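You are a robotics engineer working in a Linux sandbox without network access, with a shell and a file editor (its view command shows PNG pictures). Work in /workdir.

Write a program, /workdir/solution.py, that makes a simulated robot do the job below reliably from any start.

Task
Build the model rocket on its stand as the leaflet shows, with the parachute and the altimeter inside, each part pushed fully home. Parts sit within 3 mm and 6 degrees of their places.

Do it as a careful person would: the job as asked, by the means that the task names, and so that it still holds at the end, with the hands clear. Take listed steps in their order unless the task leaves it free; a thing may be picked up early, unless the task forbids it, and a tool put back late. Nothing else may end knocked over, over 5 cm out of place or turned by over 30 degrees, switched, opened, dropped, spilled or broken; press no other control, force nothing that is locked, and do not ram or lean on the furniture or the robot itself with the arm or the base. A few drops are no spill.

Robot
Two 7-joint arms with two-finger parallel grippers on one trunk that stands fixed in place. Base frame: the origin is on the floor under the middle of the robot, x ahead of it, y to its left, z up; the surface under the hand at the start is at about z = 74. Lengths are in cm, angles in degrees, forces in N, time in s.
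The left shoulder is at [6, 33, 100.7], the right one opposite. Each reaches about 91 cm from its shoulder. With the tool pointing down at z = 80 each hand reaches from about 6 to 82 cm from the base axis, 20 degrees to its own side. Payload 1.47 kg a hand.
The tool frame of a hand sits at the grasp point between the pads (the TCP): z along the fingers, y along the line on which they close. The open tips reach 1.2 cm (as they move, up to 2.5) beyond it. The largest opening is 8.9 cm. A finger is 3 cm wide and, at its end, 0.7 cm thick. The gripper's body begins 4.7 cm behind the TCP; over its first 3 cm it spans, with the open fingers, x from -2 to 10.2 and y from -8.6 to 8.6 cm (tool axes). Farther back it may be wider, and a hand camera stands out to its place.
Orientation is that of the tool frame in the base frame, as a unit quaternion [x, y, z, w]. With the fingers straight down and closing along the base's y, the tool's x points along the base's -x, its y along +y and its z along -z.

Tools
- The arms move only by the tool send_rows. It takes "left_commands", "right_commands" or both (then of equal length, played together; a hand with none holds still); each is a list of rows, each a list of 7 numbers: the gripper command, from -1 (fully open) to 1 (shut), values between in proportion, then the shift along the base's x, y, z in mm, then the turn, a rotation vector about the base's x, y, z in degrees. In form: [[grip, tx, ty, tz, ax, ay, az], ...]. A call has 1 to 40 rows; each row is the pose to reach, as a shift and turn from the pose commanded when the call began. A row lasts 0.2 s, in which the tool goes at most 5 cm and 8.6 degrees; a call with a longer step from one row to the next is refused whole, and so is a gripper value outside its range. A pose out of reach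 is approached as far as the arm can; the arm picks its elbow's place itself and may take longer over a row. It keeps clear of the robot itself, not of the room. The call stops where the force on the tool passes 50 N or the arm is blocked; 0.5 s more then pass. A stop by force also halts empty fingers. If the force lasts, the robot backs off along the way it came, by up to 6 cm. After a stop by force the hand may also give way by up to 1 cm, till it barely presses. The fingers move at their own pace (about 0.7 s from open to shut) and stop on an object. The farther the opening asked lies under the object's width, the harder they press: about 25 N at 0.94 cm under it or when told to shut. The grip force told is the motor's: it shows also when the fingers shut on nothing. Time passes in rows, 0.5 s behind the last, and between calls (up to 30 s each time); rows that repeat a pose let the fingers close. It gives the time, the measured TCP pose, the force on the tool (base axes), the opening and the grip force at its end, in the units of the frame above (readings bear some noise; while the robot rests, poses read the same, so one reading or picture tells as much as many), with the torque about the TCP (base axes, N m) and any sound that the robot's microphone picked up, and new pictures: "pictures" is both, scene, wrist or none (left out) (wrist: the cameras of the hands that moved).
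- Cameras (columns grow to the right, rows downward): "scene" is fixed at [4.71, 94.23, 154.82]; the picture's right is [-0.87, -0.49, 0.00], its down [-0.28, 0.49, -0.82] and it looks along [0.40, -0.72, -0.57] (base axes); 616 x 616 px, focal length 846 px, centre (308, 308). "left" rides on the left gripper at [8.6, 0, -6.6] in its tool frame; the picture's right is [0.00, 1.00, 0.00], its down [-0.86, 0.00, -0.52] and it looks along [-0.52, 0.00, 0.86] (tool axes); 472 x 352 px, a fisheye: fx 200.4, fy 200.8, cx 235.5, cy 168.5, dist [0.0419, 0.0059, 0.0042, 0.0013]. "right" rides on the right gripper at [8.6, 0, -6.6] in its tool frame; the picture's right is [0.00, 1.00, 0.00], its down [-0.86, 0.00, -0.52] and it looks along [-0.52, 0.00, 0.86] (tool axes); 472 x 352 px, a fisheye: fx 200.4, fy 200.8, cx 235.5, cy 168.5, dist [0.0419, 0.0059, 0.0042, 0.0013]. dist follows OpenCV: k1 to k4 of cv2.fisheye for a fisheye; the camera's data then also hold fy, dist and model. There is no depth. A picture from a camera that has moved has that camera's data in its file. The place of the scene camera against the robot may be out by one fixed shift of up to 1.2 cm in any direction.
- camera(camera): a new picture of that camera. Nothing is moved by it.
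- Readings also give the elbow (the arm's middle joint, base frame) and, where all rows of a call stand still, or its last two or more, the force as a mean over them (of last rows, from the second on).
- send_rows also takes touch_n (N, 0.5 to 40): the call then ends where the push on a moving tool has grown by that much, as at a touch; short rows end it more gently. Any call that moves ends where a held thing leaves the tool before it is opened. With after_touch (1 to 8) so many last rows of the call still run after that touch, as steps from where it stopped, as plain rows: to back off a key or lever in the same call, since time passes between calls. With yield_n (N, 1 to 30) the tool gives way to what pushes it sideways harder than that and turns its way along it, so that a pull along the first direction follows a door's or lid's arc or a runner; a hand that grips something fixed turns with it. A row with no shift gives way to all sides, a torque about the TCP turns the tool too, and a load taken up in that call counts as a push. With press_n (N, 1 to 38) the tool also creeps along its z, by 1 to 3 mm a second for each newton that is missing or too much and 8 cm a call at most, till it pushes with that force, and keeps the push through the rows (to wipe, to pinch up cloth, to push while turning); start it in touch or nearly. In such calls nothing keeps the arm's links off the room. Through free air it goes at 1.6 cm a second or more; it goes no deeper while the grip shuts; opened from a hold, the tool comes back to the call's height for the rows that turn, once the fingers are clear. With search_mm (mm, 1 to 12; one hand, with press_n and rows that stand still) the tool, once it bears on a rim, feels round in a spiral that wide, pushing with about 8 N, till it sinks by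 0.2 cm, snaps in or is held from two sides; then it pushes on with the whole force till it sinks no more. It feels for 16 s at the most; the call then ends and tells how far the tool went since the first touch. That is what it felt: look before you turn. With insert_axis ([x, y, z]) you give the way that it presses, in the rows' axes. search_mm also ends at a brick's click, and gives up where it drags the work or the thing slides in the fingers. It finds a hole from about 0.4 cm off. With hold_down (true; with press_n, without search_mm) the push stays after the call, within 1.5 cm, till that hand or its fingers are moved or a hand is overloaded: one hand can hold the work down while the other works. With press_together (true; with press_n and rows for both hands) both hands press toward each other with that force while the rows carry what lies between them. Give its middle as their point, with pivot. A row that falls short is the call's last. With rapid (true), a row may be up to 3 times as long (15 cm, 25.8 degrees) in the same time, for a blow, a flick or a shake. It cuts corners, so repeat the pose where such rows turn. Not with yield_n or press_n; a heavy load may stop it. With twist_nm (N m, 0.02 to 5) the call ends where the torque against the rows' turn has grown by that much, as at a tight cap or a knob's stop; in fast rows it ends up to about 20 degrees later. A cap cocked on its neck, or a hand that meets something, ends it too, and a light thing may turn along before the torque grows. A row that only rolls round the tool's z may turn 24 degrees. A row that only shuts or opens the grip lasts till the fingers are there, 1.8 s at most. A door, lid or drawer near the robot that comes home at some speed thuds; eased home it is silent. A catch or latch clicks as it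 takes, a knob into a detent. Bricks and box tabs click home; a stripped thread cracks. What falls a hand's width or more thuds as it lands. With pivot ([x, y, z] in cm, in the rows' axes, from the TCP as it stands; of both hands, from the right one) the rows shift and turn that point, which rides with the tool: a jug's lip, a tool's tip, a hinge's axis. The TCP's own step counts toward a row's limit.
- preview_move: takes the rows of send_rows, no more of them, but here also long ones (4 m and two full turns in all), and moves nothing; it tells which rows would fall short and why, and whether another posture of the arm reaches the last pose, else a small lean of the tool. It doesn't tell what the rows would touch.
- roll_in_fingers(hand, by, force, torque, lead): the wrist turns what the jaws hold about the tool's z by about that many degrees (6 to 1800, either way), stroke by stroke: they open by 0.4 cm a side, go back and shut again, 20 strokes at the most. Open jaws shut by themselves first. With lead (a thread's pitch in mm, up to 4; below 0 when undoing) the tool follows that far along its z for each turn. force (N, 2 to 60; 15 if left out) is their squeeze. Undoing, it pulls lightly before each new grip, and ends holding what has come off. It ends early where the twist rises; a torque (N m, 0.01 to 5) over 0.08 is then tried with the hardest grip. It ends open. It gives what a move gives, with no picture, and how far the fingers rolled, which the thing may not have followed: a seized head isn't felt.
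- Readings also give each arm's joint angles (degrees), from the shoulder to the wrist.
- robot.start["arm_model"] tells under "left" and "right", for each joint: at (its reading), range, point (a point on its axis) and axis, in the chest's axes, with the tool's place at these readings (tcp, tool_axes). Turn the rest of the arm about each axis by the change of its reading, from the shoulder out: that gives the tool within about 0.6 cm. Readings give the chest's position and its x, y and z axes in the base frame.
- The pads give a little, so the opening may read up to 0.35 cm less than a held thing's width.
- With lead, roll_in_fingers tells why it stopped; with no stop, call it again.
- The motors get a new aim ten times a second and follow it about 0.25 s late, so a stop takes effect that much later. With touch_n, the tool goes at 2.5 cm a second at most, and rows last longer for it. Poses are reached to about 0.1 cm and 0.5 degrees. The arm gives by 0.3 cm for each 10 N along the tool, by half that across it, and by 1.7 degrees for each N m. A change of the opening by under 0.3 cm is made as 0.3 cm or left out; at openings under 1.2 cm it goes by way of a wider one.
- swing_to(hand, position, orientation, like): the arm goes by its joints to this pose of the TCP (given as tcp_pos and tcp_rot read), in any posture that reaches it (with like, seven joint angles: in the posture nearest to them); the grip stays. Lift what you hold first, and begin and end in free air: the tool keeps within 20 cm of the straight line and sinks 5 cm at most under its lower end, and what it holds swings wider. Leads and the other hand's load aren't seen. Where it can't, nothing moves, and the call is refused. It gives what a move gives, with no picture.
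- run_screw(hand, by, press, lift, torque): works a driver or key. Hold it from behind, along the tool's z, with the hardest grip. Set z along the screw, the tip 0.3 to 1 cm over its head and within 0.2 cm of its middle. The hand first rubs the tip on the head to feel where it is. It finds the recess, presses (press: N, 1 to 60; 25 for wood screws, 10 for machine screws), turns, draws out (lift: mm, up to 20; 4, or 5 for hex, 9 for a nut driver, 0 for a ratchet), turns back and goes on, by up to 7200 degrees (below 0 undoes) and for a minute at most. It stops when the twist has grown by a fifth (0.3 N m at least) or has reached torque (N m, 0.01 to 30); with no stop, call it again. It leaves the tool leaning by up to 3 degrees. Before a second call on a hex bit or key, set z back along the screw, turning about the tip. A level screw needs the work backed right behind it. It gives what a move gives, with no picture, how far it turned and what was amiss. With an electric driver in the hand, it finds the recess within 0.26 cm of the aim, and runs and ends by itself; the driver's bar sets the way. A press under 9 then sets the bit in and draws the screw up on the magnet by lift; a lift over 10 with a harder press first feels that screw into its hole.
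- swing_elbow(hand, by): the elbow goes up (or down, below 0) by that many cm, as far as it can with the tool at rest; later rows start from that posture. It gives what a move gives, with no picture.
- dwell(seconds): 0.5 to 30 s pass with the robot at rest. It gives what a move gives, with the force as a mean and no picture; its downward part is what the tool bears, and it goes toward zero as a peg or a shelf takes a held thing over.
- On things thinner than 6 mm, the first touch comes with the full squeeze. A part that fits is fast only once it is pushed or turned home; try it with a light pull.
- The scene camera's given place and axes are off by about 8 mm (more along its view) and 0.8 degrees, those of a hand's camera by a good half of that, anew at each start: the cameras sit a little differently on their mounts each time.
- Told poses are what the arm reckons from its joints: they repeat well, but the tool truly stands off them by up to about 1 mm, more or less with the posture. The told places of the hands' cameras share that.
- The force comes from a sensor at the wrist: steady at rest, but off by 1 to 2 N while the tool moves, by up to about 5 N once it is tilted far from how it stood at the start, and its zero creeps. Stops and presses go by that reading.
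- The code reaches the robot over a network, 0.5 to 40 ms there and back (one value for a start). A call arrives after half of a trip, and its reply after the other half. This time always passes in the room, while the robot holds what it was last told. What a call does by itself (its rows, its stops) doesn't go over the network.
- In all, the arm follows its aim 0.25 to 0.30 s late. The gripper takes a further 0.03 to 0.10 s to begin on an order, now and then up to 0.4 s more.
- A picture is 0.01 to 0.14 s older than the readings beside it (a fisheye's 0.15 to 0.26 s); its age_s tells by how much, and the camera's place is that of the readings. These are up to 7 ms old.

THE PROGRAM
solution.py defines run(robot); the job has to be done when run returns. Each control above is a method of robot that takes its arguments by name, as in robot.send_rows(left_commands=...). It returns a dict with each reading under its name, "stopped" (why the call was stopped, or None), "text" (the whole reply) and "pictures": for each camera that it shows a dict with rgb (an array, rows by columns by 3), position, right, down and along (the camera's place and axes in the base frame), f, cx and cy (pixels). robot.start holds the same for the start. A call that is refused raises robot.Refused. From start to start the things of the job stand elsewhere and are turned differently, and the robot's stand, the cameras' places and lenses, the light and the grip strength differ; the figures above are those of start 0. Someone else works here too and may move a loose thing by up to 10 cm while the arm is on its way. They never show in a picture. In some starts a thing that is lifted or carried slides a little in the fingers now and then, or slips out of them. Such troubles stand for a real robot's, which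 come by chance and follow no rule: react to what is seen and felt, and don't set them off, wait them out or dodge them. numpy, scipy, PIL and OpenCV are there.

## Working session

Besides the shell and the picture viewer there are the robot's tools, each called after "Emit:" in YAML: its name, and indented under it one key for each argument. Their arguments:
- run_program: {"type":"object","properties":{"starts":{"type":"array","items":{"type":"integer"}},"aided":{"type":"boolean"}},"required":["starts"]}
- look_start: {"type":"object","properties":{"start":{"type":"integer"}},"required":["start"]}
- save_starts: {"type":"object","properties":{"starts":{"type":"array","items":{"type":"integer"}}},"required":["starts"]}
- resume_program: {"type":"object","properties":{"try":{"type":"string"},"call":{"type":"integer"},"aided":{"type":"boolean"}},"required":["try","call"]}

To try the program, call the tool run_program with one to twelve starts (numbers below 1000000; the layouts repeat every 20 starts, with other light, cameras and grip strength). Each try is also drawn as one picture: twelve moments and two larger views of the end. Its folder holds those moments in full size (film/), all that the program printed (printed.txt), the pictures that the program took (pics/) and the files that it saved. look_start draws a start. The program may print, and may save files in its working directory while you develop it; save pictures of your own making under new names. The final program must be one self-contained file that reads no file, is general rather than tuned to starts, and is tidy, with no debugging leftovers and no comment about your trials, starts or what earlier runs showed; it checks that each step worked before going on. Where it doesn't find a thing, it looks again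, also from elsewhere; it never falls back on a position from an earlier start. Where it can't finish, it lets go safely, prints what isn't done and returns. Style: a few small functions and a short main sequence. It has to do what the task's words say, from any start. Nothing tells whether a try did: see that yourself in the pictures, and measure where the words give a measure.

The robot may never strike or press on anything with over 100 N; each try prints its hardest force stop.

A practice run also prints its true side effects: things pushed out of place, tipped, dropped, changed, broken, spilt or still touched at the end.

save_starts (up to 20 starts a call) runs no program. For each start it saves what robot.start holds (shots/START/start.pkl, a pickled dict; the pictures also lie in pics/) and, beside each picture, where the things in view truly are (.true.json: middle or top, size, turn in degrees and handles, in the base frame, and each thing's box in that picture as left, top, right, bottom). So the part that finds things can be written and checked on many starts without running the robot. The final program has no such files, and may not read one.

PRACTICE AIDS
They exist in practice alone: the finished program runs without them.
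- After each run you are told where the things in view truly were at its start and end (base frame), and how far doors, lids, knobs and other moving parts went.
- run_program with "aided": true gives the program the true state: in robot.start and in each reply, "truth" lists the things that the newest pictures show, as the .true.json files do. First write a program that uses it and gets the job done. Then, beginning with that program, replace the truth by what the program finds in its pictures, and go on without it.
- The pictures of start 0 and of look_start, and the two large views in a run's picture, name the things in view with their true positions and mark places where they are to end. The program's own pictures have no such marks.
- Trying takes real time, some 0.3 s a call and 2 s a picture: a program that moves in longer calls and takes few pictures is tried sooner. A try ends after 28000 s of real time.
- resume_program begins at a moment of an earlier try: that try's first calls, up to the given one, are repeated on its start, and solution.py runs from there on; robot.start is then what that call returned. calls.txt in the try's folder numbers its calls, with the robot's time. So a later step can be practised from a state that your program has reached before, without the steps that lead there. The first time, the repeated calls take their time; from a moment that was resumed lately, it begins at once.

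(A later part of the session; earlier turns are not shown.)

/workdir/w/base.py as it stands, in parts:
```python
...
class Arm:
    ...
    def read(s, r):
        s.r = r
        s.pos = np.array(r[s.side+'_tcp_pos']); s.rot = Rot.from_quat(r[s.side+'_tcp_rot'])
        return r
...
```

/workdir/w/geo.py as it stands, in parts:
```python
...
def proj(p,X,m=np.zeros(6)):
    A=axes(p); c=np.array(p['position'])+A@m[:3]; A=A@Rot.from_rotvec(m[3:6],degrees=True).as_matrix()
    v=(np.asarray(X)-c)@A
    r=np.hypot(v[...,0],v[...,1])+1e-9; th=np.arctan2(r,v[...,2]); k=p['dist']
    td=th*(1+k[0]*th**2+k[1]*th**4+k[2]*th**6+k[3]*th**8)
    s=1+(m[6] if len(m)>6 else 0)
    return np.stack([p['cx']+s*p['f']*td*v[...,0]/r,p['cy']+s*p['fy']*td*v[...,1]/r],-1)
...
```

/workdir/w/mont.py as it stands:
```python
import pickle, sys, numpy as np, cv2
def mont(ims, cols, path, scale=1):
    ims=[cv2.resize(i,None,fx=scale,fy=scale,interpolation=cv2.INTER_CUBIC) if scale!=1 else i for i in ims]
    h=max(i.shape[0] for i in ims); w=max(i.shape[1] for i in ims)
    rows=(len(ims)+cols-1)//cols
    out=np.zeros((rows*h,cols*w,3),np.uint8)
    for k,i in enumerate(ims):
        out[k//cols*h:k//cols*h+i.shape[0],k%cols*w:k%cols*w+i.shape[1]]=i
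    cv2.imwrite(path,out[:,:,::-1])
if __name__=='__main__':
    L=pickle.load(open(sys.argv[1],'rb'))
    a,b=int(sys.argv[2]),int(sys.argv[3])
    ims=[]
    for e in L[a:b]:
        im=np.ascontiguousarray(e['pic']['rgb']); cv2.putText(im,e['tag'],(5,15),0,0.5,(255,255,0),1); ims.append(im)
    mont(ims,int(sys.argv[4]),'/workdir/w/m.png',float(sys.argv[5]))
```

```bash
cd /workdir; python3 - <<'E'
import json,numpy as np,pickle
ALL={}
for s in range(20):
    T={};F={}
    for c in ('scene','left','right'):
        j=json.load(open(f'shots/{s}/pics/000_{c}.true.json'))
        for t in (j['things'] if isinstance(j,dict) else j):
            if t['name']=='rocket fin': F[tuple(t['centre'])]=t
            else: T[t['name']]=t
    ALL[s]=(T,list(F.values()))
    tail=np.array(T['rocket tail']['centre'][:2])-[.25,0]
    D=lambda p:[round(float(np.hypot(p[0]-6,p[1]-y))) for y in(33,-33)]
    print(s,tail,D(tail),'holder',D(T['fin holder']['centre']),round(np.linalg.norm(T['fin holder']['centre'][:2]-tail)),[(n.split()[-1][:4],min(D(t['centre'])),round(np.linalg.norm(t['centre'][:2]-tail))) for n,t in T.items() if t['size'][0]<4.5])
pickle.dump(ALL,open('w/all.pkl','wb'))
E
```

```text
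0 [52.85  4.  ] [55, 60] holder [49, 78] 25 [('tube', 64, 13), ('para', 59, 9), ('coup', 48, 13), ('alti', 58, 10), ('tube', 50, 21), ('cone', 45, 13)]
1 [42.85  4.  ] [47, 52] holder [43, 69] 19 [('tube', 52, 18), ('para', 31, 22), ('coup', 46, 10), ('alti', 54, 24), ('tube', 60, 32), ('cone', 58, 14)]
2 [42.85 -1.  ] [50, 49] holder [39, 59] 16 [('tube', 50, 21), ('para', 36, 19), ('coup', 54, 16), ('alti', 40, 28), ('tube', 56, 15), ('cone', 26, 26)]
3 [ 47.85 -11.  ] [61, 47] holder [36, 54] 26 [('tube', 39, 13), ('para', 37, 16), ('coup', 52, 12), ('alti', 59, 13), ('tube', 31, 16), ('cone', 60, 21)]
4 [42.85 -6.  ] [54, 46] holder [44, 61] 20 [('tube', 33, 33), ('para', 49, 19), ('coup', 24, 22), ('alti', 48, 8), ('tube', 37, 12), ('cone', 57, 14)]
5 [47.85 -1.  ] [54, 53] holder [34, 57] 21 [('tube', 64, 15), ('para', 43, 15), ('coup', 48, 12), ('alti', 46, 7), ('tube', 34, 20), ('cone', 48, 20)]
6 [47.85 -1.  ] [54, 53] holder [35, 60] 22 [('tube', 46, 10), ('para', 60, 10), ('coup', 56, 26), ('alti', 25, 29), ('tube', 33, 20), ('cone', 33, 34)]
7 [ 42.85 -11.  ] [57, 43] holder [37, 43] 20 [('tube', 38, 24), ('para', 34, 12), ('coup', 48, 7), ('alti', 52, 36), ('tube', 23, 24), ('cone', 46, 18)]
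8 [42.85 -1.  ] [50, 49] holder [29, 56] 22 [('tube', 32, 19), ('para', 30, 32), ('coup', 37, 21), ('alti', 49, 9), ('tube', 56, 22), ('cone', 57, 27)]
9 [42.85 -1.  ] [50, 49] holder [37, 58] 17 [('tube', 39, 10), ('para', 36, 18), ('coup', 39, 19), ('alti', 42, 30), ('tube', 47, 20), ('cone', 50, 18)]
10 [ 47.85 -11.  ] [61, 47] holder [49, 44] 12 [('tube', 57, 11), ('para', 49, 11), ('coup', 41, 15), ('alti', 54, 7), ('tube', 34, 24), ('cone', 28, 35)]
11 [47.85 -6.  ] [57, 50] holder [39, 56] 20 [('tube', 65, 25), ('para', 54, 16), ('coup', 54, 14), ('alti', 57, 8), ('tube', 30, 26), ('cone', 47, 26)]
12 [42.85 -1.  ] [50, 49] holder [26, 58] 26 [('tube', 50, 13), ('para', 32, 16), ('coup', 23, 36), ('alti', 52, 13), ('tube', 43, 9), ('cone', 41, 15)]
13 [ 47.85 -11.  ] [61, 47] holder [42, 54] 21 [('tube', 65, 22), ('para', 41, 7), ('coup', 41, 19), ('alti', 50, 9), ('tube', 50, 10), ('cone', 61, 14)]
14 [52.85 -1.  ] [58, 57] holder [41, 68] 25 [('tube', 48, 11), ('para', 55, 12), ('coup', 45, 16), ('alti', 66, 20), ('tube', 63, 10), ('cone', 53, 15)]
15 [47.85 -1.  ] [54, 53] holder [43, 61] 16 [('tube', 60, 11), ('para', 41, 29), ('coup', 50, 9), ('alti', 43, 17), ('tube', 38, 15), ('cone', 36, 34)]
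16 [ 47.85 -11.  ] [61, 47] holder [36, 55] 26 [('tube', 41, 16), ('para', 38, 13), ('coup', 31, 24), ('alti', 57, 10), ('tube', 54, 8), ('cone', 63, 28)]
17 [ 42.85 -16.  ] [61, 41] holder [42, 44] 19 [('tube', 34, 12), ('para', 49, 8), ('coup', 18, 26), ('alti', 41, 22), ('tube', 46, 13), ('cone', 58, 18)]
18 [47.85 -1.  ] [54, 53] holder [33, 56] 22 [('tube', 47, 10), ('para', 43, 20), ('coup', 62, 13), ('alti', 57, 19), ('tube', 32, 21), ('cone', 52, 28)]
19 [52.85 -1.  ] [58, 57] holder [42, 69] 25 [('tube', 51, 32), ('para', 59, 11), ('coup', 33, 25), ('alti', 48, 10), ('tube', 54, 16), ('cone', 48, 14)]
```

```bash
mkdir -p /workdir/d; cd /workdir; cat > d/vision.py <<'E'
"""Builds the model rocket: three fins, body tube, parachute, coupler, altimeter, clear tube, nose.

Lengths are in cm, angles in degrees, forces in N. Poses are 4x4 matrices in the base frame.
Everything is found with the two hand cameras, by fitting the parts' outlines to the pictures.
"""
from dataclasses import dataclass, field

import cv2
import numpy as np
from scipy.ndimage import gaussian_filter1d, map_coordinates
from scipy.optimize import least_squares
from scipy.spatial.transform import Rotation

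BENCH = 74.0
UP = np.array([0.0, 0.0, 1.0])
X, Y, Z, ROLL, PITCH, YAW = range(6)


# ---------------------------------------------------------------- geometry

def wrap(angle):
    return (angle + 180) % 360 - 180


def heading(yaw):
    return np.array([np.cos(np.radians(yaw)), np.sin(np.radians(yaw)), 0.0])


def frame(at=(0, 0, 0), yaw=0.0, pitch=0.0):
    pose = np.eye(4)
    pose[:3, :3] = Rotation.from_euler('ZY', [yaw, pitch], degrees=True).as_matrix()
    pose[:3, 3] = at
    return pose


def nudge(pose, step):
    """The pose after a shift and turn (six numbers) along its own axes."""
    change = frame(step[:3])
    change[:3, :3] = Rotation.from_rotvec(step[3:], degrees=True).as_matrix()
    return pose @ change


def placed(pose, points):
    return np.asarray(points, float) @ pose[:3, :3].T + pose[:3, 3]


def yaw_of(pose):
    return np.degrees(np.arctan2(-pose[0, 1], pose[1, 1]))


def apart(a, b):
    """Horizontal distance."""
    return np.linalg.norm((np.asarray(a) - b)[..., :2], axis=-1)


def turned(*profile, sides=48):
    """Corner points of a body of revolution, from (radius, height) pairs."""
    ring = np.array([heading(a) for a in np.arange(sides) * 360 / sides])
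    return np.concatenate([radius * ring + height * UP for radius, height in profile])


def plate(corners, thickness):
    """Corner points of an upright plate, from (x, z) pairs."""
    return np.array([(x, y, z) for x, z in corners for y in (-thickness / 2, thickness / 2)])


# ---------------------------------------------------------------- vision

def ramp(value, zero, one):
    return np.clip((value - zero) / (one - zero), 0, 1)


def sample(image, pixels):
    return map_coordinates(image, [pixels[..., 1], pixels[..., 0]], order=1, mode='nearest')


class View:
    """One picture of a hand camera. `mount` is that camera's shared correction (shift, turn)."""

    def __init__(self, picture, mount):
        self.picture, self.mount, self.maps = picture, mount, {}
        axes = np.array([picture['right'], picture['down'], picture['along']]).T
        self.told = frame(picture['position'])
        self.told[:3, :3] = Rotation.from_matrix(axes).as_matrix()
        self.rgb = picture['rgb'].astype(np.float32)
        log = np.log(cv2.GaussianBlur(self.rgb, (0, 0), 0.8) + 8)
        black = (log.max(2) < np.median(log) - 0.8) & (np.ptp(log, axis=2) < 0.35)
        self.seen = (~black).astype(np.float32)
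        below = np.mgrid[-20:21, -20:21, :1].reshape(3, -1).T + [*self.told[:2, 3], BENCH]
        pixels = self.project(below)
        pixels = pixels[self.shows(pixels)]
        log -= [np.median(sample(log[..., k], pixels)) for k in range(3)]
        self.warm, self.blue = log[..., 0] - log[..., 1], log[..., 2] - log[..., 1]
        self.light = log.mean(2)

    def eye(self, mount=None):
        return nudge(self.told, self.mount if mount is None else mount)

    def project(self, points, mount=None):
        eye, lens = self.eye(mount), self.picture
        v = (points - eye[:3, 3]) @ eye[:3, :3]
        off_axis = np.hypot(v[..., 0], v[..., 1]) + 1e-9
        angle = np.arctan2(off_axis, v[..., 2])
        radius = angle * np.polyval([*lens['dist'][::-1], 1], angle ** 2) / off_axis
        return v[..., :2] * radius[..., None] * [lens['f'], lens['fy']] + [lens['cx'], lens['cy']]

    def inside(self, pixels):
        rows, columns = self.seen.shape
        radius = np.linalg.norm(pixels - [columns / 2, rows / 2], axis=-1)
        return (radius < columns / 2 - 12) & (pixels[..., 1] > 3) & (pixels[..., 1] < rows - 4)

    def shows(self, pixels):
        return self.inside(pixels) & (sample(self.seen, pixels) > 0.5)

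    def likeness(self, colour):
        """How much each pixel looks like the named colour, judged against the bench's."""
        if colour not in self.maps:
            self.maps[colour] = COLOURS[colour](self).astype(np.float32)
        return self.maps[colour]

    def hue(self, middle, width, pale, full):
        hue = np.degrees(np.arctan2(self.blue, self.warm))
        return ramp(abs(wrap(hue - middle)), width + 8, width - 8) * ramp(np.hypot(self.warm, self.blue), pale, full)


COLOURS = {
    'red': lambda v: v.hue(0, 24, 0.35, 0.8),
    'orange': lambda v: v.hue(-45, 22, 0.55, 0.9),
    'wood': lambda v: v.hue(-50, 24, 0.12, 0.32) * ramp(np.hypot(v.warm, v.blue), 1.0, 0.8),
    'blue': lambda v: v.hue(125, 28, 0.25, 0.6),
    'green': lambda v: v.hue(-135, 30, 0.15, 0.4),
    'grey': lambda v: ramp(np.hypot(v.warm, v.blue), 0.32, 0.15),
    'dark': lambda v: -2 * v.light,
}


def outline(view, corners, pose):
    """Points round a convex piece's silhouette (in its own frame), their pixels and outward normals."""
    eye = view.eye()[:3, 3]
    rays = placed(pose, corners) - eye
    rays = Rotation.align_vectors([UP], [rays.mean(0)])[0].apply(rays)
    flat = rays[:, :2] / rays[:, 2:] * view.picture['f']
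    hull = cv2.convexHull(flat.astype(np.float32), returnPoints=False).ravel()
    hull = np.append(hull, hull[0])
    along = np.append(0, np.cumsum(np.linalg.norm(np.diff(flat[hull], axis=0), axis=1)))
    stops = np.arange(0.5, along[-1] - 0.2, max(1.5, along[-1] / 110))
    points, ahead = (np.stack([np.interp(s, along, corners[hull, k]) for k in range(3)], 1)
                     for s in (stops, stops + 0.1))
    pixels = view.project(placed(pose, points))
    normals = (view.project(placed(pose, ahead)) - pixels)[:, ::-1] * [1, -1]
    normals /= np.linalg.norm(normals, axis=1, keepdims=True) + 1e-9
    normals *= np.sign(np.sum((pixels - pixels.mean(0)) * normals))
    keep = view.inside(pixels)
    return points[keep], pixels[keep], normals[keep]


def edges(view, pieces, pose, reach):
    """For each outline point, the best edge within `reach` pixels across it, and whether there is one."""
    found = []
    steps = np.arange(-reach - 2.5, reach + 2.6, 0.5)
    for colour, corners in pieces:
        points, pixels, normals = outline(view, corners, pose)
        scan = pixels[:, None] + steps[:, None] * normals[:, None]
        rgb = np.stack([sample(view.rgb[..., k], scan) for k in range(3)], -1)
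        slope = gaussian_filter1d(gaussian_filter1d(rgb, 1.6, axis=1, order=1), 0.7, axis=0)
        slope = 2 * np.linalg.norm(slope, axis=2)
        worth = slope[:, 4:-4] / (slope[:, 4:-4] + 12)
        if colour:
            like = sample(view.likeness(colour), scan)
            worth *= ramp(like[:, :-8] - like[:, 8:], 0.1, 0.6)
        peak = (slope[:, 4:-4] >= slope[:, 3:-5]) & (slope[:, 4:-4] > slope[:, 5:-3])
        worth *= peak
        best = (worth * (1 - 0.5 * (steps[4:-4] / (reach + 0.5)) ** 2)).argmax(1)
        row = np.arange(len(best))
        a, b, c = (slope[row, best + k] for k in (3, 4, 5))
        shift = steps[best + 4] + np.clip(0.25 * (a - c) / (a - 2 * b + c - 1e-6), -0.25, 0.25)
        found.append((points, pixels + shift[:, None] * normals, normals, worth[row, best] > 0.2))
    return [np.concatenate(column) for column in zip(*found)]


def fit(views, pieces, pose, free, reaches=(6, 3, 2), calibrate=False):
    """Moves `pose` along its `free` axes till the outlines lie on edges; also gives the share that does.

    With `calibrate`, the camera's mount is corrected along with it.
    """
    for reach in reaches:
        matches = [edges(view, pieces, pose, reach) for view in views]

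        def moved(x):
            step = np.zeros(6)
            step[free] = x[:len(free)]
            return nudge(pose, step)

        def misses(x):
            mount = x[-6:] if calibrate else None
            return np.concatenate([((view.project(placed(moved(x), points[ok]), mount) - pixels[ok]) * normals[ok]).sum(1)
                                   for view, (points, pixels, normals, ok) in zip(views, matches)] + [0.3 * x])

        start = np.append(np.zeros(len(free)), views[0].mount if calibrate else [])
        result = least_squares(misses, start, loss='cauchy', f_scale=reach / 5, max_nfev=25)
        pose = moved(result.x)
        if calibrate:
            views[0].mount[:] = result.x[-6:]
    count = sum(len(match[0]) for match in matches)
    return pose, np.sum(abs(result.fun[:-len(start)]) < 1) / max(count, 12)
E
cat > d/t.py <<'E'
import sys,pickle,glob,time
sys.path.insert(0,'/workdir/d'); sys.path.insert(0,'/workdir/w')
from vision import *
from mont import mont
np.set_printoptions(precision=2,suppress=True,linewidth=200)
def draw(view,pieces,pose,half=60,scale=4,reach=2):
    c=view.project(placed(pose,np.concatenate([p[1] for p in pieces]))); c=(c.min(0)+c.max(0))/2
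    M=np.array([[scale,0,scale*(half-c[0])],[0,scale,scale*(half-c[1])]])
    im=cv2.warpAffine(view.picture['rgb'],M,(2*half*scale,)*2,flags=cv2.INTER_CUBIC)
    pts,pix,n,ok=edges(view,pieces,pose,reach)
    for q,e,o in zip(view.project(placed(pose,pts)),pix,ok):
        cv2.circle(im,tuple(np.round(M@[*q,1]).astype(int)),1,(0,255,0) if o and np.linalg.norm(q-e)<1 else (255,0,255),-1)
    return im
E
cat > d/t1.py <<'E'
from t import *
DISC=[('wood',turned((4.63,0),(4.63,1.0)))]
BORE=[('dark',turned((0.905,8.8)))]
M={}
for f in sorted(glob.glob('/workdir/runs/009_*/log.pkl')):
    L=pickle.load(open(f,'rb'))
    t=[t for e in L for t in e['truth'] if t['name']=='rocket tail'][0]; true=np.array([t['centre'][0]-.25,t['centre'][1],74])
    for side in ('left','right'):
        t0=time.time()
        m=np.zeros(6); V=[View(e['pic'],m) for e in L if e['side']==side and e['tag']=='cal']
        P,q=fit(V,DISC,frame(true+[.5,-.5,0]),[X,Y],(16,8),True)
        P,q=fit(V,DISC+BORE,P,[X,Y],(6,3,2),True)
        per=[(fit([v],DISC+BORE,P,[X,Y],(2,))[0][:2,3]-P[:2,3])*10 for v in V]
        print(f[14:27],side,P[:2,3]-true[:2],m,round(q,2),'per-view mm',np.linalg.norm(per,axis=1),round(time.time()-t0,1))
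        M[f,side]=(m,P)
pickle.dump(M,open('/workdir/d/mounts.pkl','wb'))
mont([draw(v,DISC+BORE,P,65,3) for v in V],4,'/workdir/w/m.png')
E
cd d; python3 t1.py
```

```text
009_start10/l left [-0.13  0.08] [-0.13 -0.26  0.66  0.51  0.12 -0.15] 0.85 per-view mm [0.19 0.21 0.07 0.11 0.36 0.36 0.13] 0.6
009_start10/l right [-0.15 -0.11] [-0.02 -0.24  0.52 -0.51  0.3  -0.11] 0.81 per-view mm [0.32 0.26 0.39 0.11 0.74 0.93 0.27] 0.5
009_start11/l left [-0.01 -0.09] [-0.04  0.16  0.71 -0.11  0.74  0.38] 0.84 per-view mm [0.19 0.35 0.32 0.11 0.32 0.29 0.27] 0.6
009_start11/l right [-0.01  0.1 ] [ 0.01 -0.07  0.81 -0.11  0.71 -0.21] 0.84 per-view mm [0.39 0.16 0.14 0.11 0.26 0.36 0.15] 0.5
009_start13/l left [-0.04  0.1 ] [-0.02 -0.22  0.16  0.42  0.48  0.01] 0.82 per-view mm [0.55 0.23 0.16 0.06 0.45 0.85 0.08] 0.6
009_start13/l right [-0.19 -0.09] [-0.12 -0.09  0.01 -0.2   0.38  0.2 ] 0.82 per-view mm [0.54 0.08 0.32 0.18 0.24 0.48 0.04] 0.6
009_start16/l left [-0.1  -0.01] [-0.28 -0.01 -0.16  0.3   0.3   0.19] 0.85 per-view mm [0.74 0.15 0.43 0.21 0.83 0.39 0.32] 0.6
009_start16/l right [0.04 0.04] [-0.38  0.13 -0.69  0.2   0.17  0.43] 0.84 per-view mm [0.45 0.23 0.26 0.18 0.5  0.16 0.09] 0.5
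009_start17/l left [0.02 0.18] [ 0.11  0.25 -0.1  -0.34  0.29 -0.27] 0.85 per-view mm [0.62 0.49 0.33 0.08 1.2  0.36 0.07] 0.5
009_start17/l right [-0.13  0.08] [ 0.15 -0.27  1.34  0.17 -0.08  0.18] 0.83 per-view mm [0.09 0.16 0.2  0.38 0.23 0.57 0.2 ] 0.6
009_start2/lo left [0.04 0.13] [-0.07 -0.04 -0.19 -0.42  0.51  0.33] 0.87 per-view mm [0.72 0.2  0.34 0.02 0.44 0.65 0.12] 0.6
009_start2/lo right [-0.19  0.06] [-0.02  0.3   0.55 -0.39  0.05 -0.46] 0.87 per-view mm [0.19 0.14 0.08 0.12 0.22 0.23 0.02] 0.5
009_start5/lo left [-0.06 -0.04] [ 0.44 -0.14 -0.76 -0.43 -0.42 -0.27] 0.84 per-view mm [0.31 0.15 0.11 0.02 0.23 0.52 0.19] 0.5
009_start5/lo right [0.   0.04] [-0.01 -0.09 -0.75  0.02  0.12  0.08] 0.84 per-view mm [0.88 0.28 0.47 0.2  0.66 0.36 0.11] 0.6
009_start7/lo left [-0.18  0.02] [ 0.08  0.16  0.22 -0.02  0.79  0.21] 0.86 per-view mm [0.32 0.1  0.26 0.04 0.53 0.55 0.14] 0.6
009_start7/lo right [ 0.02 -0.1 ] [ 0.46 -0.1  -0.42 -0.36  0.58  0.35] 0.84 per-view mm [0.58 0.06 0.11 0.01 0.47 0.54 0.23] 0.5
```

View /workdir/w/m.png

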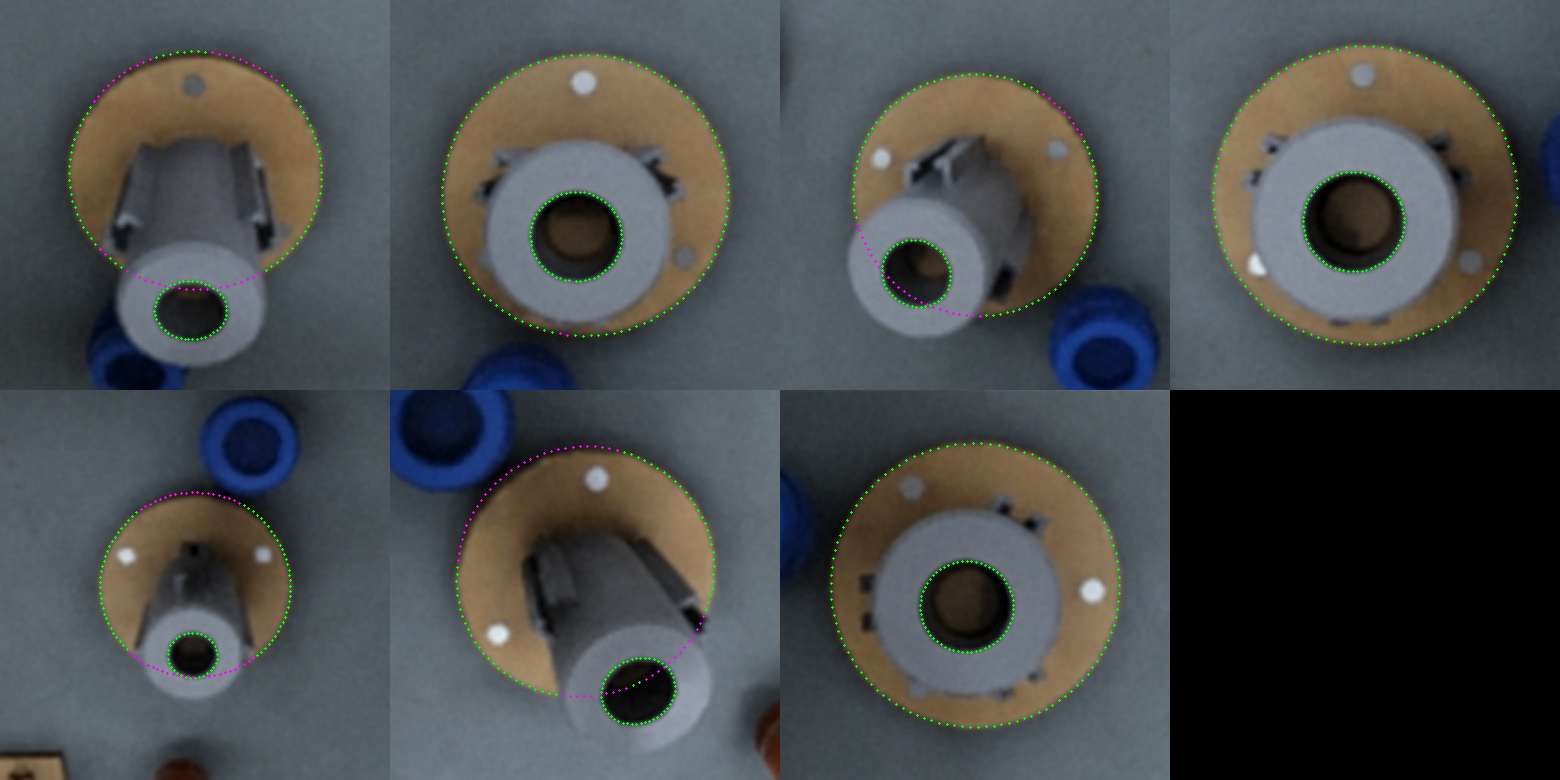

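```bash
cd /workdir/d; cat > t2.py <<'E'
from t import *
COLOURS['lit']=lambda v: v.likeness('wood')*np.exp(v.light)*1.3
M=pickle.load(open('mounts.pkl','rb'))
D={}
for (f,side),(m,P) in M.items():
    L=pickle.load(open(f,'rb')); D[f,side]=[View(e['pic'],m) for e in L if e['side']==side and e['tag']=='cal']
def trial(r,h,rb):
    DISC=[('lit',turned((r,h)))]; BORE=[('dark',turned((rb,8.8)))]
    out=[];Q=[];mz=[]
    for k,V in D.items():
        P=M[k][1]
        P,q=fit(V,DISC+BORE,P,[X,Y],(3,2),True)
        out.append(np.linalg.norm([(fit([v],DISC+BORE,P,[X,Y],(2,))[0][:2,3]-P[:2,3])*10 for v in V],axis=1)); Q.append(q); mz.append(V[0].mount.copy())
        M[k]=(V[0].mount,P)
    out=np.array(out); print(r,h,rb,'rms per view',np.sqrt((out**2).mean(0)),'max %.2f q %.3f'%(out.max(),np.mean(Q)),np.mean(mz,0))
for a in ((4.63,1,.905),(4.6,1,.9),(4.6,1.2,.9),(4.55,1.2,.9),(4.5,1.2,.9),(4.6,1.1,.9),(4.6,1.2,.92)): trial(*a)
E
python3 t2.py
```

```text
4.63 1 0.905 rms per view [0.34 0.23 0.23 0.16 0.34 0.34 0.18] max 0.67 q 0.903 [ 0.01 -0.03  0.12 -0.08  0.3   0.06]
4.6 1 0.9 rms per view [0.17 0.17 0.14 0.17 0.26 0.17 0.18] max 0.51 q 0.906 [ 0.01 -0.07  0.18 -0.14  0.29  0.07]
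4.6 1.2 0.9 rms per view [0.36 0.17 0.19 0.16 0.33 0.39 0.18] max 0.84 q 0.899 [ 0.01 -0.04  0.08 -0.22  0.3   0.07]
4.55 1.2 0.9 rms per view [0.26 0.16 0.2  0.15 0.25 0.29 0.22] max 0.67 q 0.904 [ 0.02 -0.11  0.17 -0.32  0.28  0.06]
4.5 1.2 0.9 rms per view [0.64 0.19 0.41 0.23 0.34 0.68 0.33] max 1.30 q 0.863 [ 0.03 -0.17  0.25 -0.43  0.25  0.05]
4.6 1.1 0.9 rms per view [0.22 0.18 0.14 0.15 0.29 0.23 0.18] max 0.55 q 0.907 [ 0.01 -0.06  0.13 -0.18  0.3   0.07]
4.6 1.2 0.92 rms per view [0.42 0.23 0.24 0.14 0.4  0.5  0.17] max 0.98 q 0.881 [ 0.01 -0.03  0.04 -0.23  0.3   0.07]
```

```bash
cd /workdir/d; python3 - <<'E'
s=open('vision.py').read()
s=s.replace("""    'grey': lambda""","""    'lit wood': lambda v: 1.3 * v.likeness('wood') * np.exp(v.light),
    'not lit wood': lambda v: -v.likeness('lit wood'),
    'grey': lambda""")
open('vision.py','w').write(s)
E
cat > t3.py <<'E'
from t import *
M=pickle.load(open('mounts.pkl','rb'))
D={}
DISC=[('lit wood',turned((4.6,1)))]; BORE=[('dark',turned((.9,8.8)))]
for (f,side),(m,P) in M.items():
    L=pickle.load(open(f,'rb')); V=D[f,side]=[View(e['pic'],m) for e in L if e['side']==side and e['tag']=='cal']
    M[f,side]=(m,fit(V,DISC+BORE,P,[X,Y],(3,2),True)[0])
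pickle.dump(M,open('mounts.pkl','wb'))
def slots(col,two):
    if two: return [(col,placed(frame(yaw=a),plate([(1.85,1.2),(2.49,1.2),(2.49,6.8),(1.85,6.8)],0.4)+[0,y,0])) for a in (0,120,240) for y in(-.445,.445)]
    return [(col,placed(frame(yaw=a),plate([(1.85,1.2),(2.49,1.2),(2.49,6.8),(1.85,6.8)],1.29))) for a in (0,120,240)]
for col,two in (('not lit wood',1),('not lit wood',0),('grey',0),('dark',1)):
    S=slots(col,two); A=[];PV=[];W=[]
    for k,V in D.items():
        P=M[k][1]
        R=[fit(V,S,nudge(P,[0,0,0,0,0,a]),[YAW],(4,2)) for a in range(-55,60,10)]
        R.sort(key=lambda r:-r[1]); A.append(yaw_of(R[0][0])); W.append((R[0][1],max(r[1] for r in R if abs(yaw_of(r[0]))>5)))
        PV.append([yaw_of(fit([v],S,nudge(P,[0,0,0,0,0,3]),[YAW],(4,2,2))[0]) for v in V])
    print(col,two,np.array(A),'\n  q',np.min(np.array(W)[:,0]/np.array(W)[:,1]),np.mean(W,0),'per view rms',np.sqrt(np.mean(np.square(PV),0)))
mont([draw(v,slots('not lit wood',1),P,50,4) for v in V],4,'/workdir/w/m.png')
E
python3 t3.py
```

```text
not lit wood 1 [ 0.05 -0.02 -0.15 -0.02  0.08 -0.07  0.29 -0.13  0.51 -0.23  0.    0.15  0.05  0.08  0.    0.09] 
  q 1.4976418107486587 [0.23 0.14] per view rms [1.56 0.29 0.95 0.22 0.61 1.13 0.21]
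not lit wood 0 [ 0.02 -0.08 -0.11  0.01  0.03 -0.02  0.06 -0.2   0.6  -0.23 -0.04  0.2   0.11  0.16 -0.03  0.04] 
  q 1.9430723266525582 [0.29 0.14] per view rms [0.48 0.34 0.66 0.23 0.57 1.18 0.25]
grey 0 [ 0.01 -0.06 -0.16  0.    0.02 -0.04  0.12 -0.18  0.59 -0.23 -0.06  0.2   0.07  0.19 -0.03  0.05] 
  q 1.9981965734896303 [0.28 0.13] per view rms [1.38 0.33 0.7  0.22 0.58 1.1  0.26]
dark 1 [ 0.02  0.23 -0.05  0.09  0.27  0.21  0.65 -0.05  0.75 -0.1   0.22  0.26  0.23  0.11  0.31 -0.12] 
  q 1.0580771611305964 [0.2  0.17] per view rms [4.19 1.59 8.37 0.37 0.47 9.62 0.47]
```

View /workdir/w/m.png

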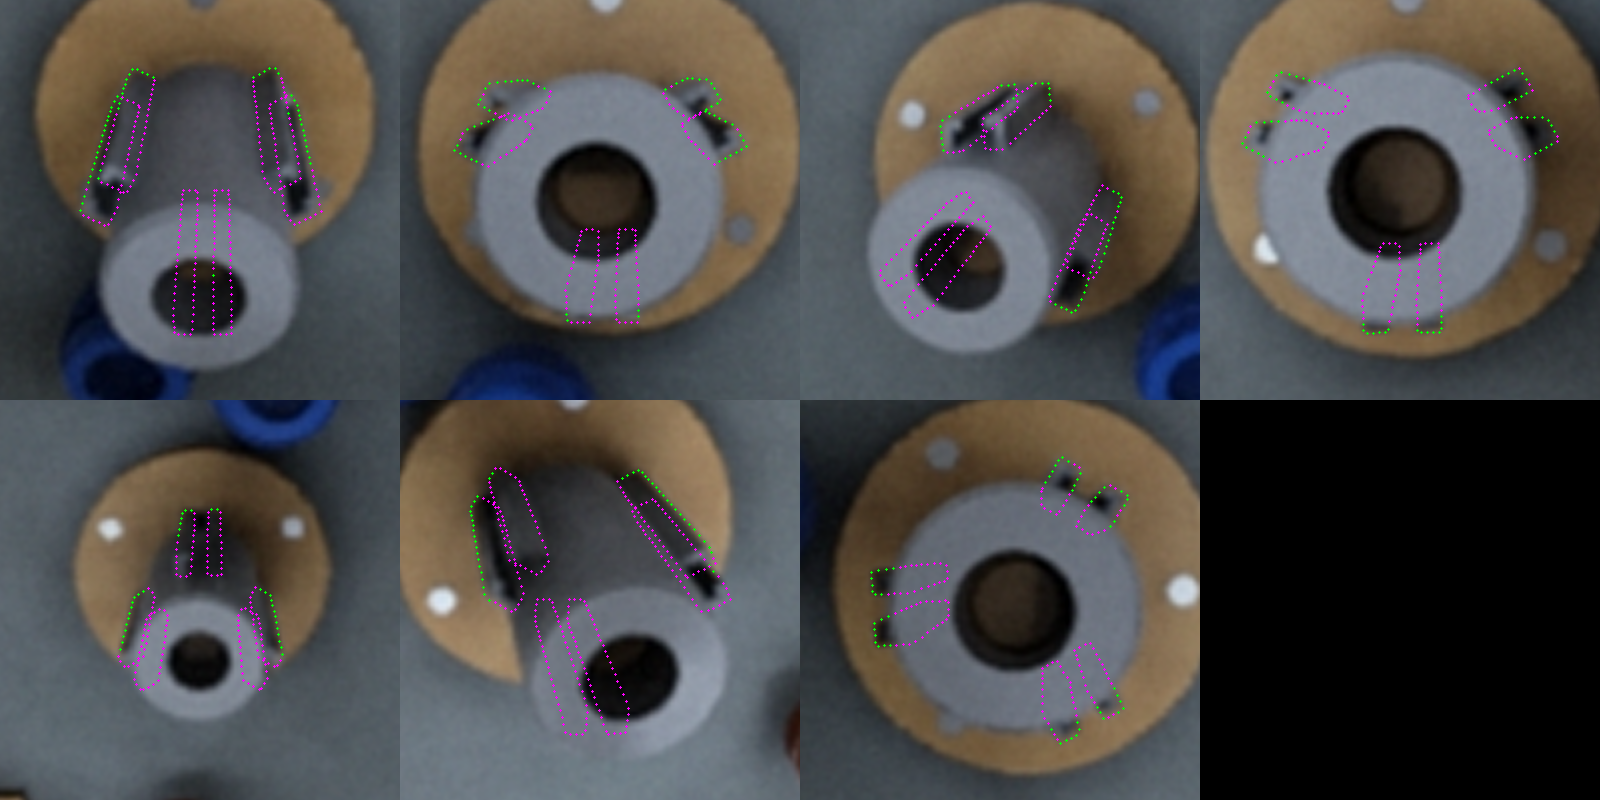

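```bash
cd /workdir/d; cat > t4.py <<'E'
from t import *
DISC=[('lit wood',turned((4.6,1)))]; BORE=[('dark',turned((.9,8.8)))]
m0={}
for side,f,n in (('right','005',20),('left','006',99)):
    L=[e for e in pickle.load(open(f'/workdir/runs/{f}_start0/log.pkl','rb'))[:n] if e['side']==side and 'dist' in e['pic']]
    m=m0[side]=np.zeros(6); V=[View(e['pic'],m) for e in L]
    P,q=fit(V,DISC,frame([52.85,4,74]),[X,Y],(16,8),True); P,q=fit(V,DISC+BORE,P,[X,Y],(6,3,2),True); print(side,len(V),m,P[:3,3],q)
pickle.dump(m0,open('m0.pkl','wb'))
E
python3 t4.py; cat > t5.py <<'E'
from t import *
m0=pickle.load(open('m0.pkl','rb'))
L=pickle.load(open('/workdir/runs/008_start0/log.pkl','rb'))
def ogive(r,z0,z1,n=9): 
    l=z1-z0; R=(r*r+l*l)/2/r
    return [(np.sqrt(R*R-t*t)-(R-r),z0+t) for t in np.linspace(0,l,n)]
B={'tube':[(None,turned((2.15,0),(2.15,9))),('dark',turned((1.95,9))),('red',turned((2.15,1.2),(2.15,1.9))),('red',turned((2.15,6.6),(2.15,7.3)))],
'chute':[('orange',turned((1.4,0),(1.65,.3),(1.65,4.5),(1.4,4.8)))],
'coupler':[('blue',turned((1.7,0),(1.9,.3),(1.9,3.2),(1.7,3.5))),('blue',turned((2.15,1.2),(2.15,2.3))),('dark',turned((1.17,3.5)))],
'alti':[('green',turned((1.1,0),(1.1,2.6))),('dark',turned((1.1,2.6),(1.1,3.2)))],
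'clear':[(None,turned((2.15,0),(2.15,5.6)))],
'nose':[('red',turned((1.7,0),(1.9,.3),(1.9,1.25))),('red',turned(*ogive(2.15,1.25,7.7)))]}
if __name__=='__main__':
  ims=[]
  for n,i,xy in (('tube',0,[64.9,8.5]),('chute',6,[52.1,-4.4]),('coupler',12,[41.5,-1.3]),('alti',18,[59.5,11.6]),('clear',24,[53.8,-16.8]),('nose',30,[47.5,15.7])):
    if n=='chute': i=24
    e=L[i]; v=View(e['pic'],m0[e['side']]); P,q=fit([v],B[n],frame([*xy,74]),[X,Y]); print(n,P[:2,3]-xy,q)
    ims.append(draw(v,B[n],P,70 if n in('tube','nose','clear') else 47,4 if n in('tube','nose','clear') else 6))
  mont(ims,3,'/workdir/w/m.png')
E
python3 t5.py
```

```text
right 20 [-0.33  0.24  0.24 -0.36  0.27 -0.13] [52.88  4.03 74.  ] 0.8349646547036433
left 7 [ 0.08 -0.21 -0.7   0.25 -0.16  0.22] [52.66  3.99 74.  ] 0.8235815602836879
tube [-0.04 -0.06] 0.4850574712643678
chute [0.24 0.04] 0.23636363636363636
coupler [ 0.07 -0.01] 0.49158249158249157
alti [-0.3  -0.15] 0.7361963190184049
clear [0.11 0.03] 0.8636363636363636
nose [-0.17 -0.02] 0.2818181818181818
```

View /workdir/w/m.png

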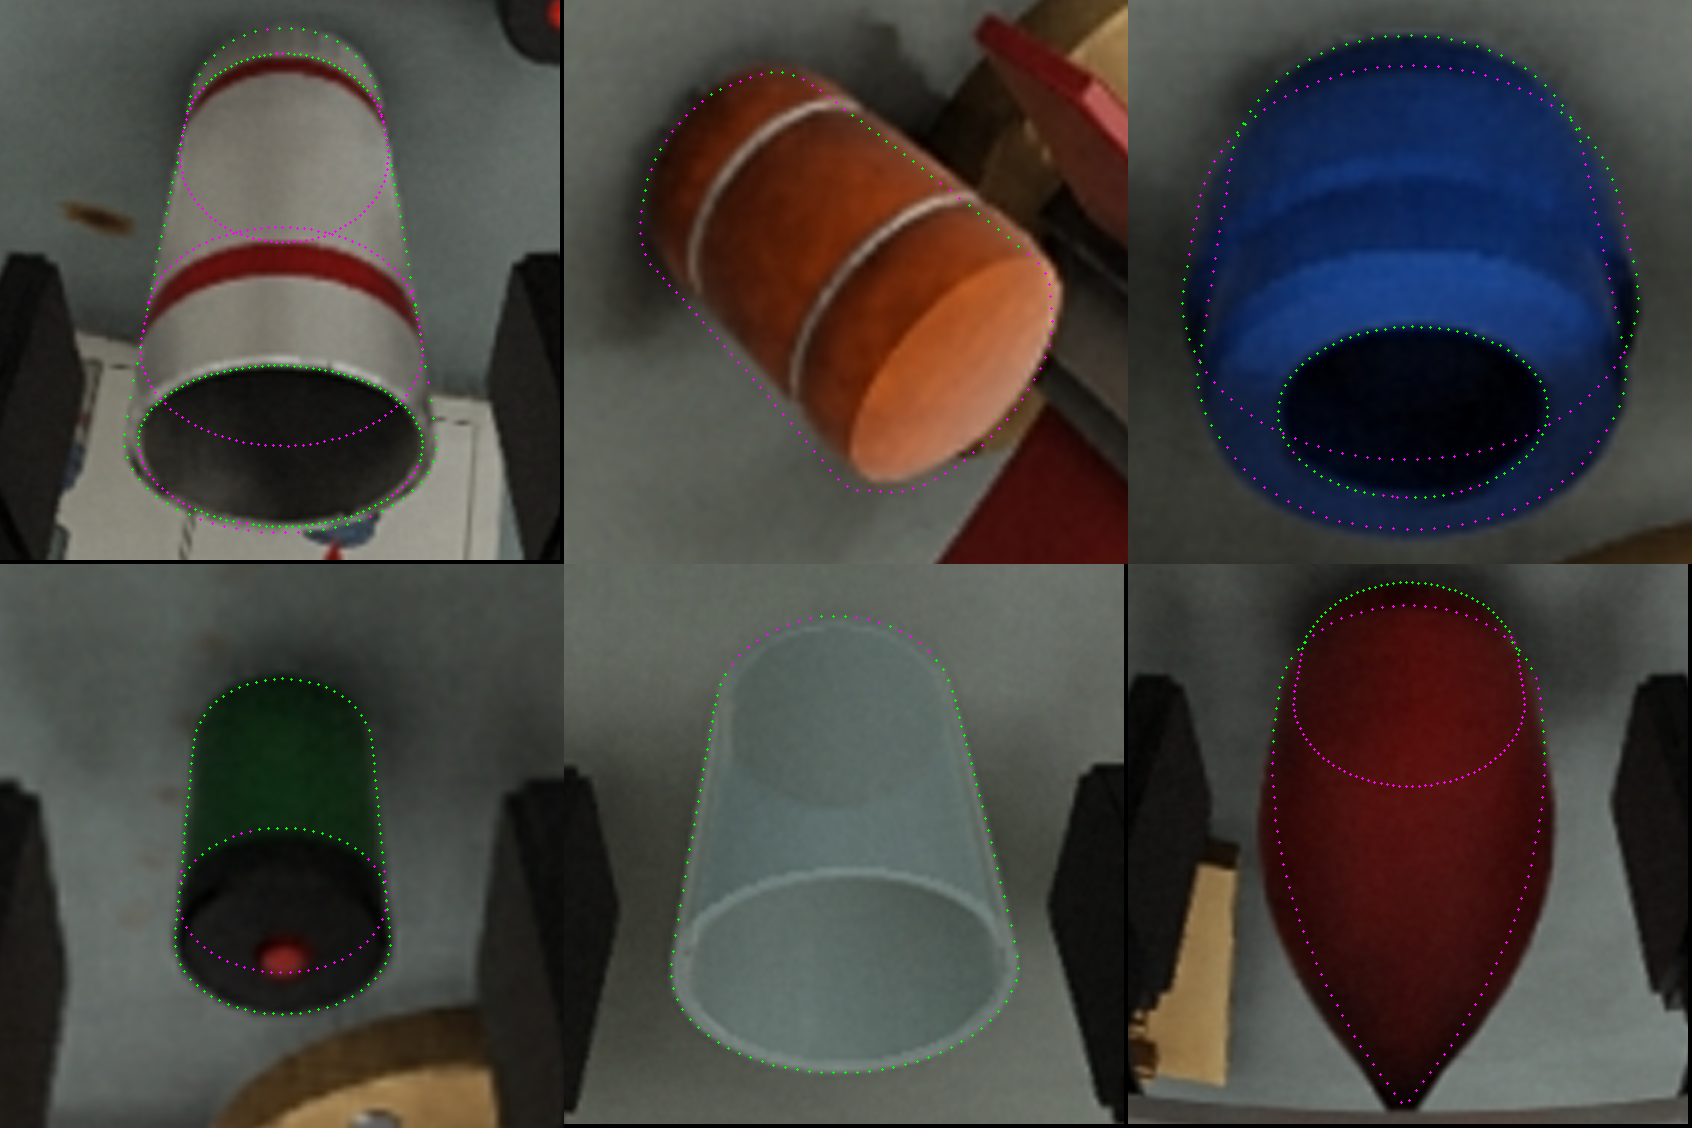

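```bash
cd /workdir/d; cat > t6.py <<'E'
from t import *
from scipy.spatial import cKDTree
M=pickle.load(open('mounts.pkl','rb')); m0=pickle.load(open('m0.pkl','rb'))
NAMES={'tube':'white body tube','chute':'packed parachute','coupler':'blue coupler','alti':'rocket altimeter','clear':'clear payload tube','nose':'red nose cone'}
ZS=[1.25,2.2,3.2,4.2,5.2,6.2,7.0]
MOD={
'tube':(lambda p:[(None,turned((p[0],0),(p[0],p[1]))),('dark',turned((p[2],p[1]))),('red',turned((p[0],p[3]),(p[0],p[3]+.7))),('red',turned((p[0],p[4]),(p[0],p[4]+.7)))],[2.15,9,1.97,1.2,6.9]),
'chute':(lambda p:[('orange',turned((p[0],0),(p[1],.4),(p[1],4.4),(p[2],p[3])))],[1.5,1.6,1.6,4.8]),
'coupler':(lambda p:[('blue',turned((p[0],0),(p[1],.4),(p[1],3.1),(p[2],p[3]))),('blue',turned((p[4],p[5]),(p[4],p[6]))),('dark',turned((p[7],p[3])))],[1.7,1.9,1.75,3.5,2.15,1.25,2.25,1.17]),
'alti':(lambda p:[('green',turned((p[3],0),(p[0],.3),(p[0],p[1]))),('dark',turned((p[0],p[1]),(p[0],p[2])))],[1.1,2.6,3.2,1.05]),
'clear':(lambda p:[(None,turned((p[0],0),(p[1],p[2])))],[2.15,2.15,5.6]),
'nose':(lambda p:[('red',turned((p[0],0),(p[1],.4),(p[1],1.25))),('red',turned(*zip(p[2:9],ZS),(0.05,p[9])))],[1.7,1.9,2.15,2.15,2.1,1.9,1.55,1.05,.55,7.7]),
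}
def groups(n):
    G=[]
    for (f,side),(m,P) in M.items():
        L=pickle.load(open(f,'rb')); t=[t for e in L for t in e['truth'] if t['name']==NAMES[n]][0]; c=np.array(t['centre'])
        V=[View(e['pic'],m) for e in L if e['side']==side and np.linalg.norm(e['pic']['position']-c)<23]
        V=[v for v in V if v.shows(v.project(c+np.array([[3,0,2],[-3,0,2],[0,3,2],[0,-3,2],[0,0,-2]]))).all()][:4]
        if len(V)>1: G.append([V,frame([c[0],c[1],74]),c])
    L=pickle.load(open('/workdir/runs/008_start0/log.pkl','rb'))
    i,xy={'tube':(0,[64.9,8.5]),'chute':(24,[52.1,-4.4]),'coupler':(12,[41.5,-1.3]),'alti':(18,[59.5,11.6]),'clear':(24,[53.8,-16.8]),'nose':(30,[47.5,15.7])}[n]
    G.append([[View(L[j]['pic'],m0[L[j]['side']]) for j in (i,i,i)],frame([*xy,74]),np.array(xy)])
    return G
if __name__=='__main__':
  ims=[]
  for n,(mk,p) in MOD.items():
    G=groups(n); p=p0=np.array(p,float)
    for it in range(4):
        obs=[];Q=[]
        for g in G:
            g[1],q=fit(g[0],mk(p),g[1],[X,Y],(4,2)); Q.append(q)
            for v in g[0]:
                for k,pc in enumerate(mk(p)):
                    pts,pix,nn,ok=edges(v,[pc],g[1],3 if it<2 else 2)
                    if ok.sum()>3: obs.append((v,g[1],k,pix[ok]))
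        def res(x):
            B=mk(x); o=[]
            for v,P,k,q in obs:
                _,px,nn=outline(v,B[k][1],P); j=cKDTree(px).query(q)[1]; o.append(((q-px[j])*nn[j]).sum(1))
            return np.concatenate(o+[(x-p0)*5])
        p=least_squares(res,p,loss='cauchy',f_scale=.6,diff_step=0.01,max_nfev=4).x
    print(n,p,len(G),np.array(Q))
    g=G[-1]; ims.append(draw(g[0][0],mk(p),g[1],70 if n in('tube','nose','clear') else 47,4 if n in('tube','nose','clear') else 6))
  mont(ims,3,'/workdir/w/m.png')
E
time python3 t6.py
```

```text
tube [2.17 8.95 1.91 1.37 6.93] 8 [0.63 0.51 0.57 0.58 0.52 0.55 0.54 0.61]
chute [1.5  1.57 1.52 4.66] 11 [0.52 0.43 0.7  0.57 0.46 0.51 0.49 0.53 0.47 0.48 0.43]
coupler [1.75 1.98 1.83 3.43 2.05 0.62 2.99 1.17] 9 [0.9  0.87 0.9  0.92 0.9  0.91 0.88 0.84 0.68]
alti [1.08 2.68 3.24 1.08] 11 [0.7  0.68 0.69 0.68 0.67 0.69 0.71 0.72 0.71 0.61 0.75]
clear [2.12 2.15 5.6 ] 10 [0.72 0.86 0.85 0.98 0.98 0.9  0.81 0.82 0.74 0.9 ]
nose [1.75 1.99 2.13 2.08 2.1  2.   1.69 1.17 0.64 7.78] 6 [0.71 0.67 0.74 0.75 0.71 0.57]
real	0m30.119s
user	0m31.369s
sys	0m0.554s
```

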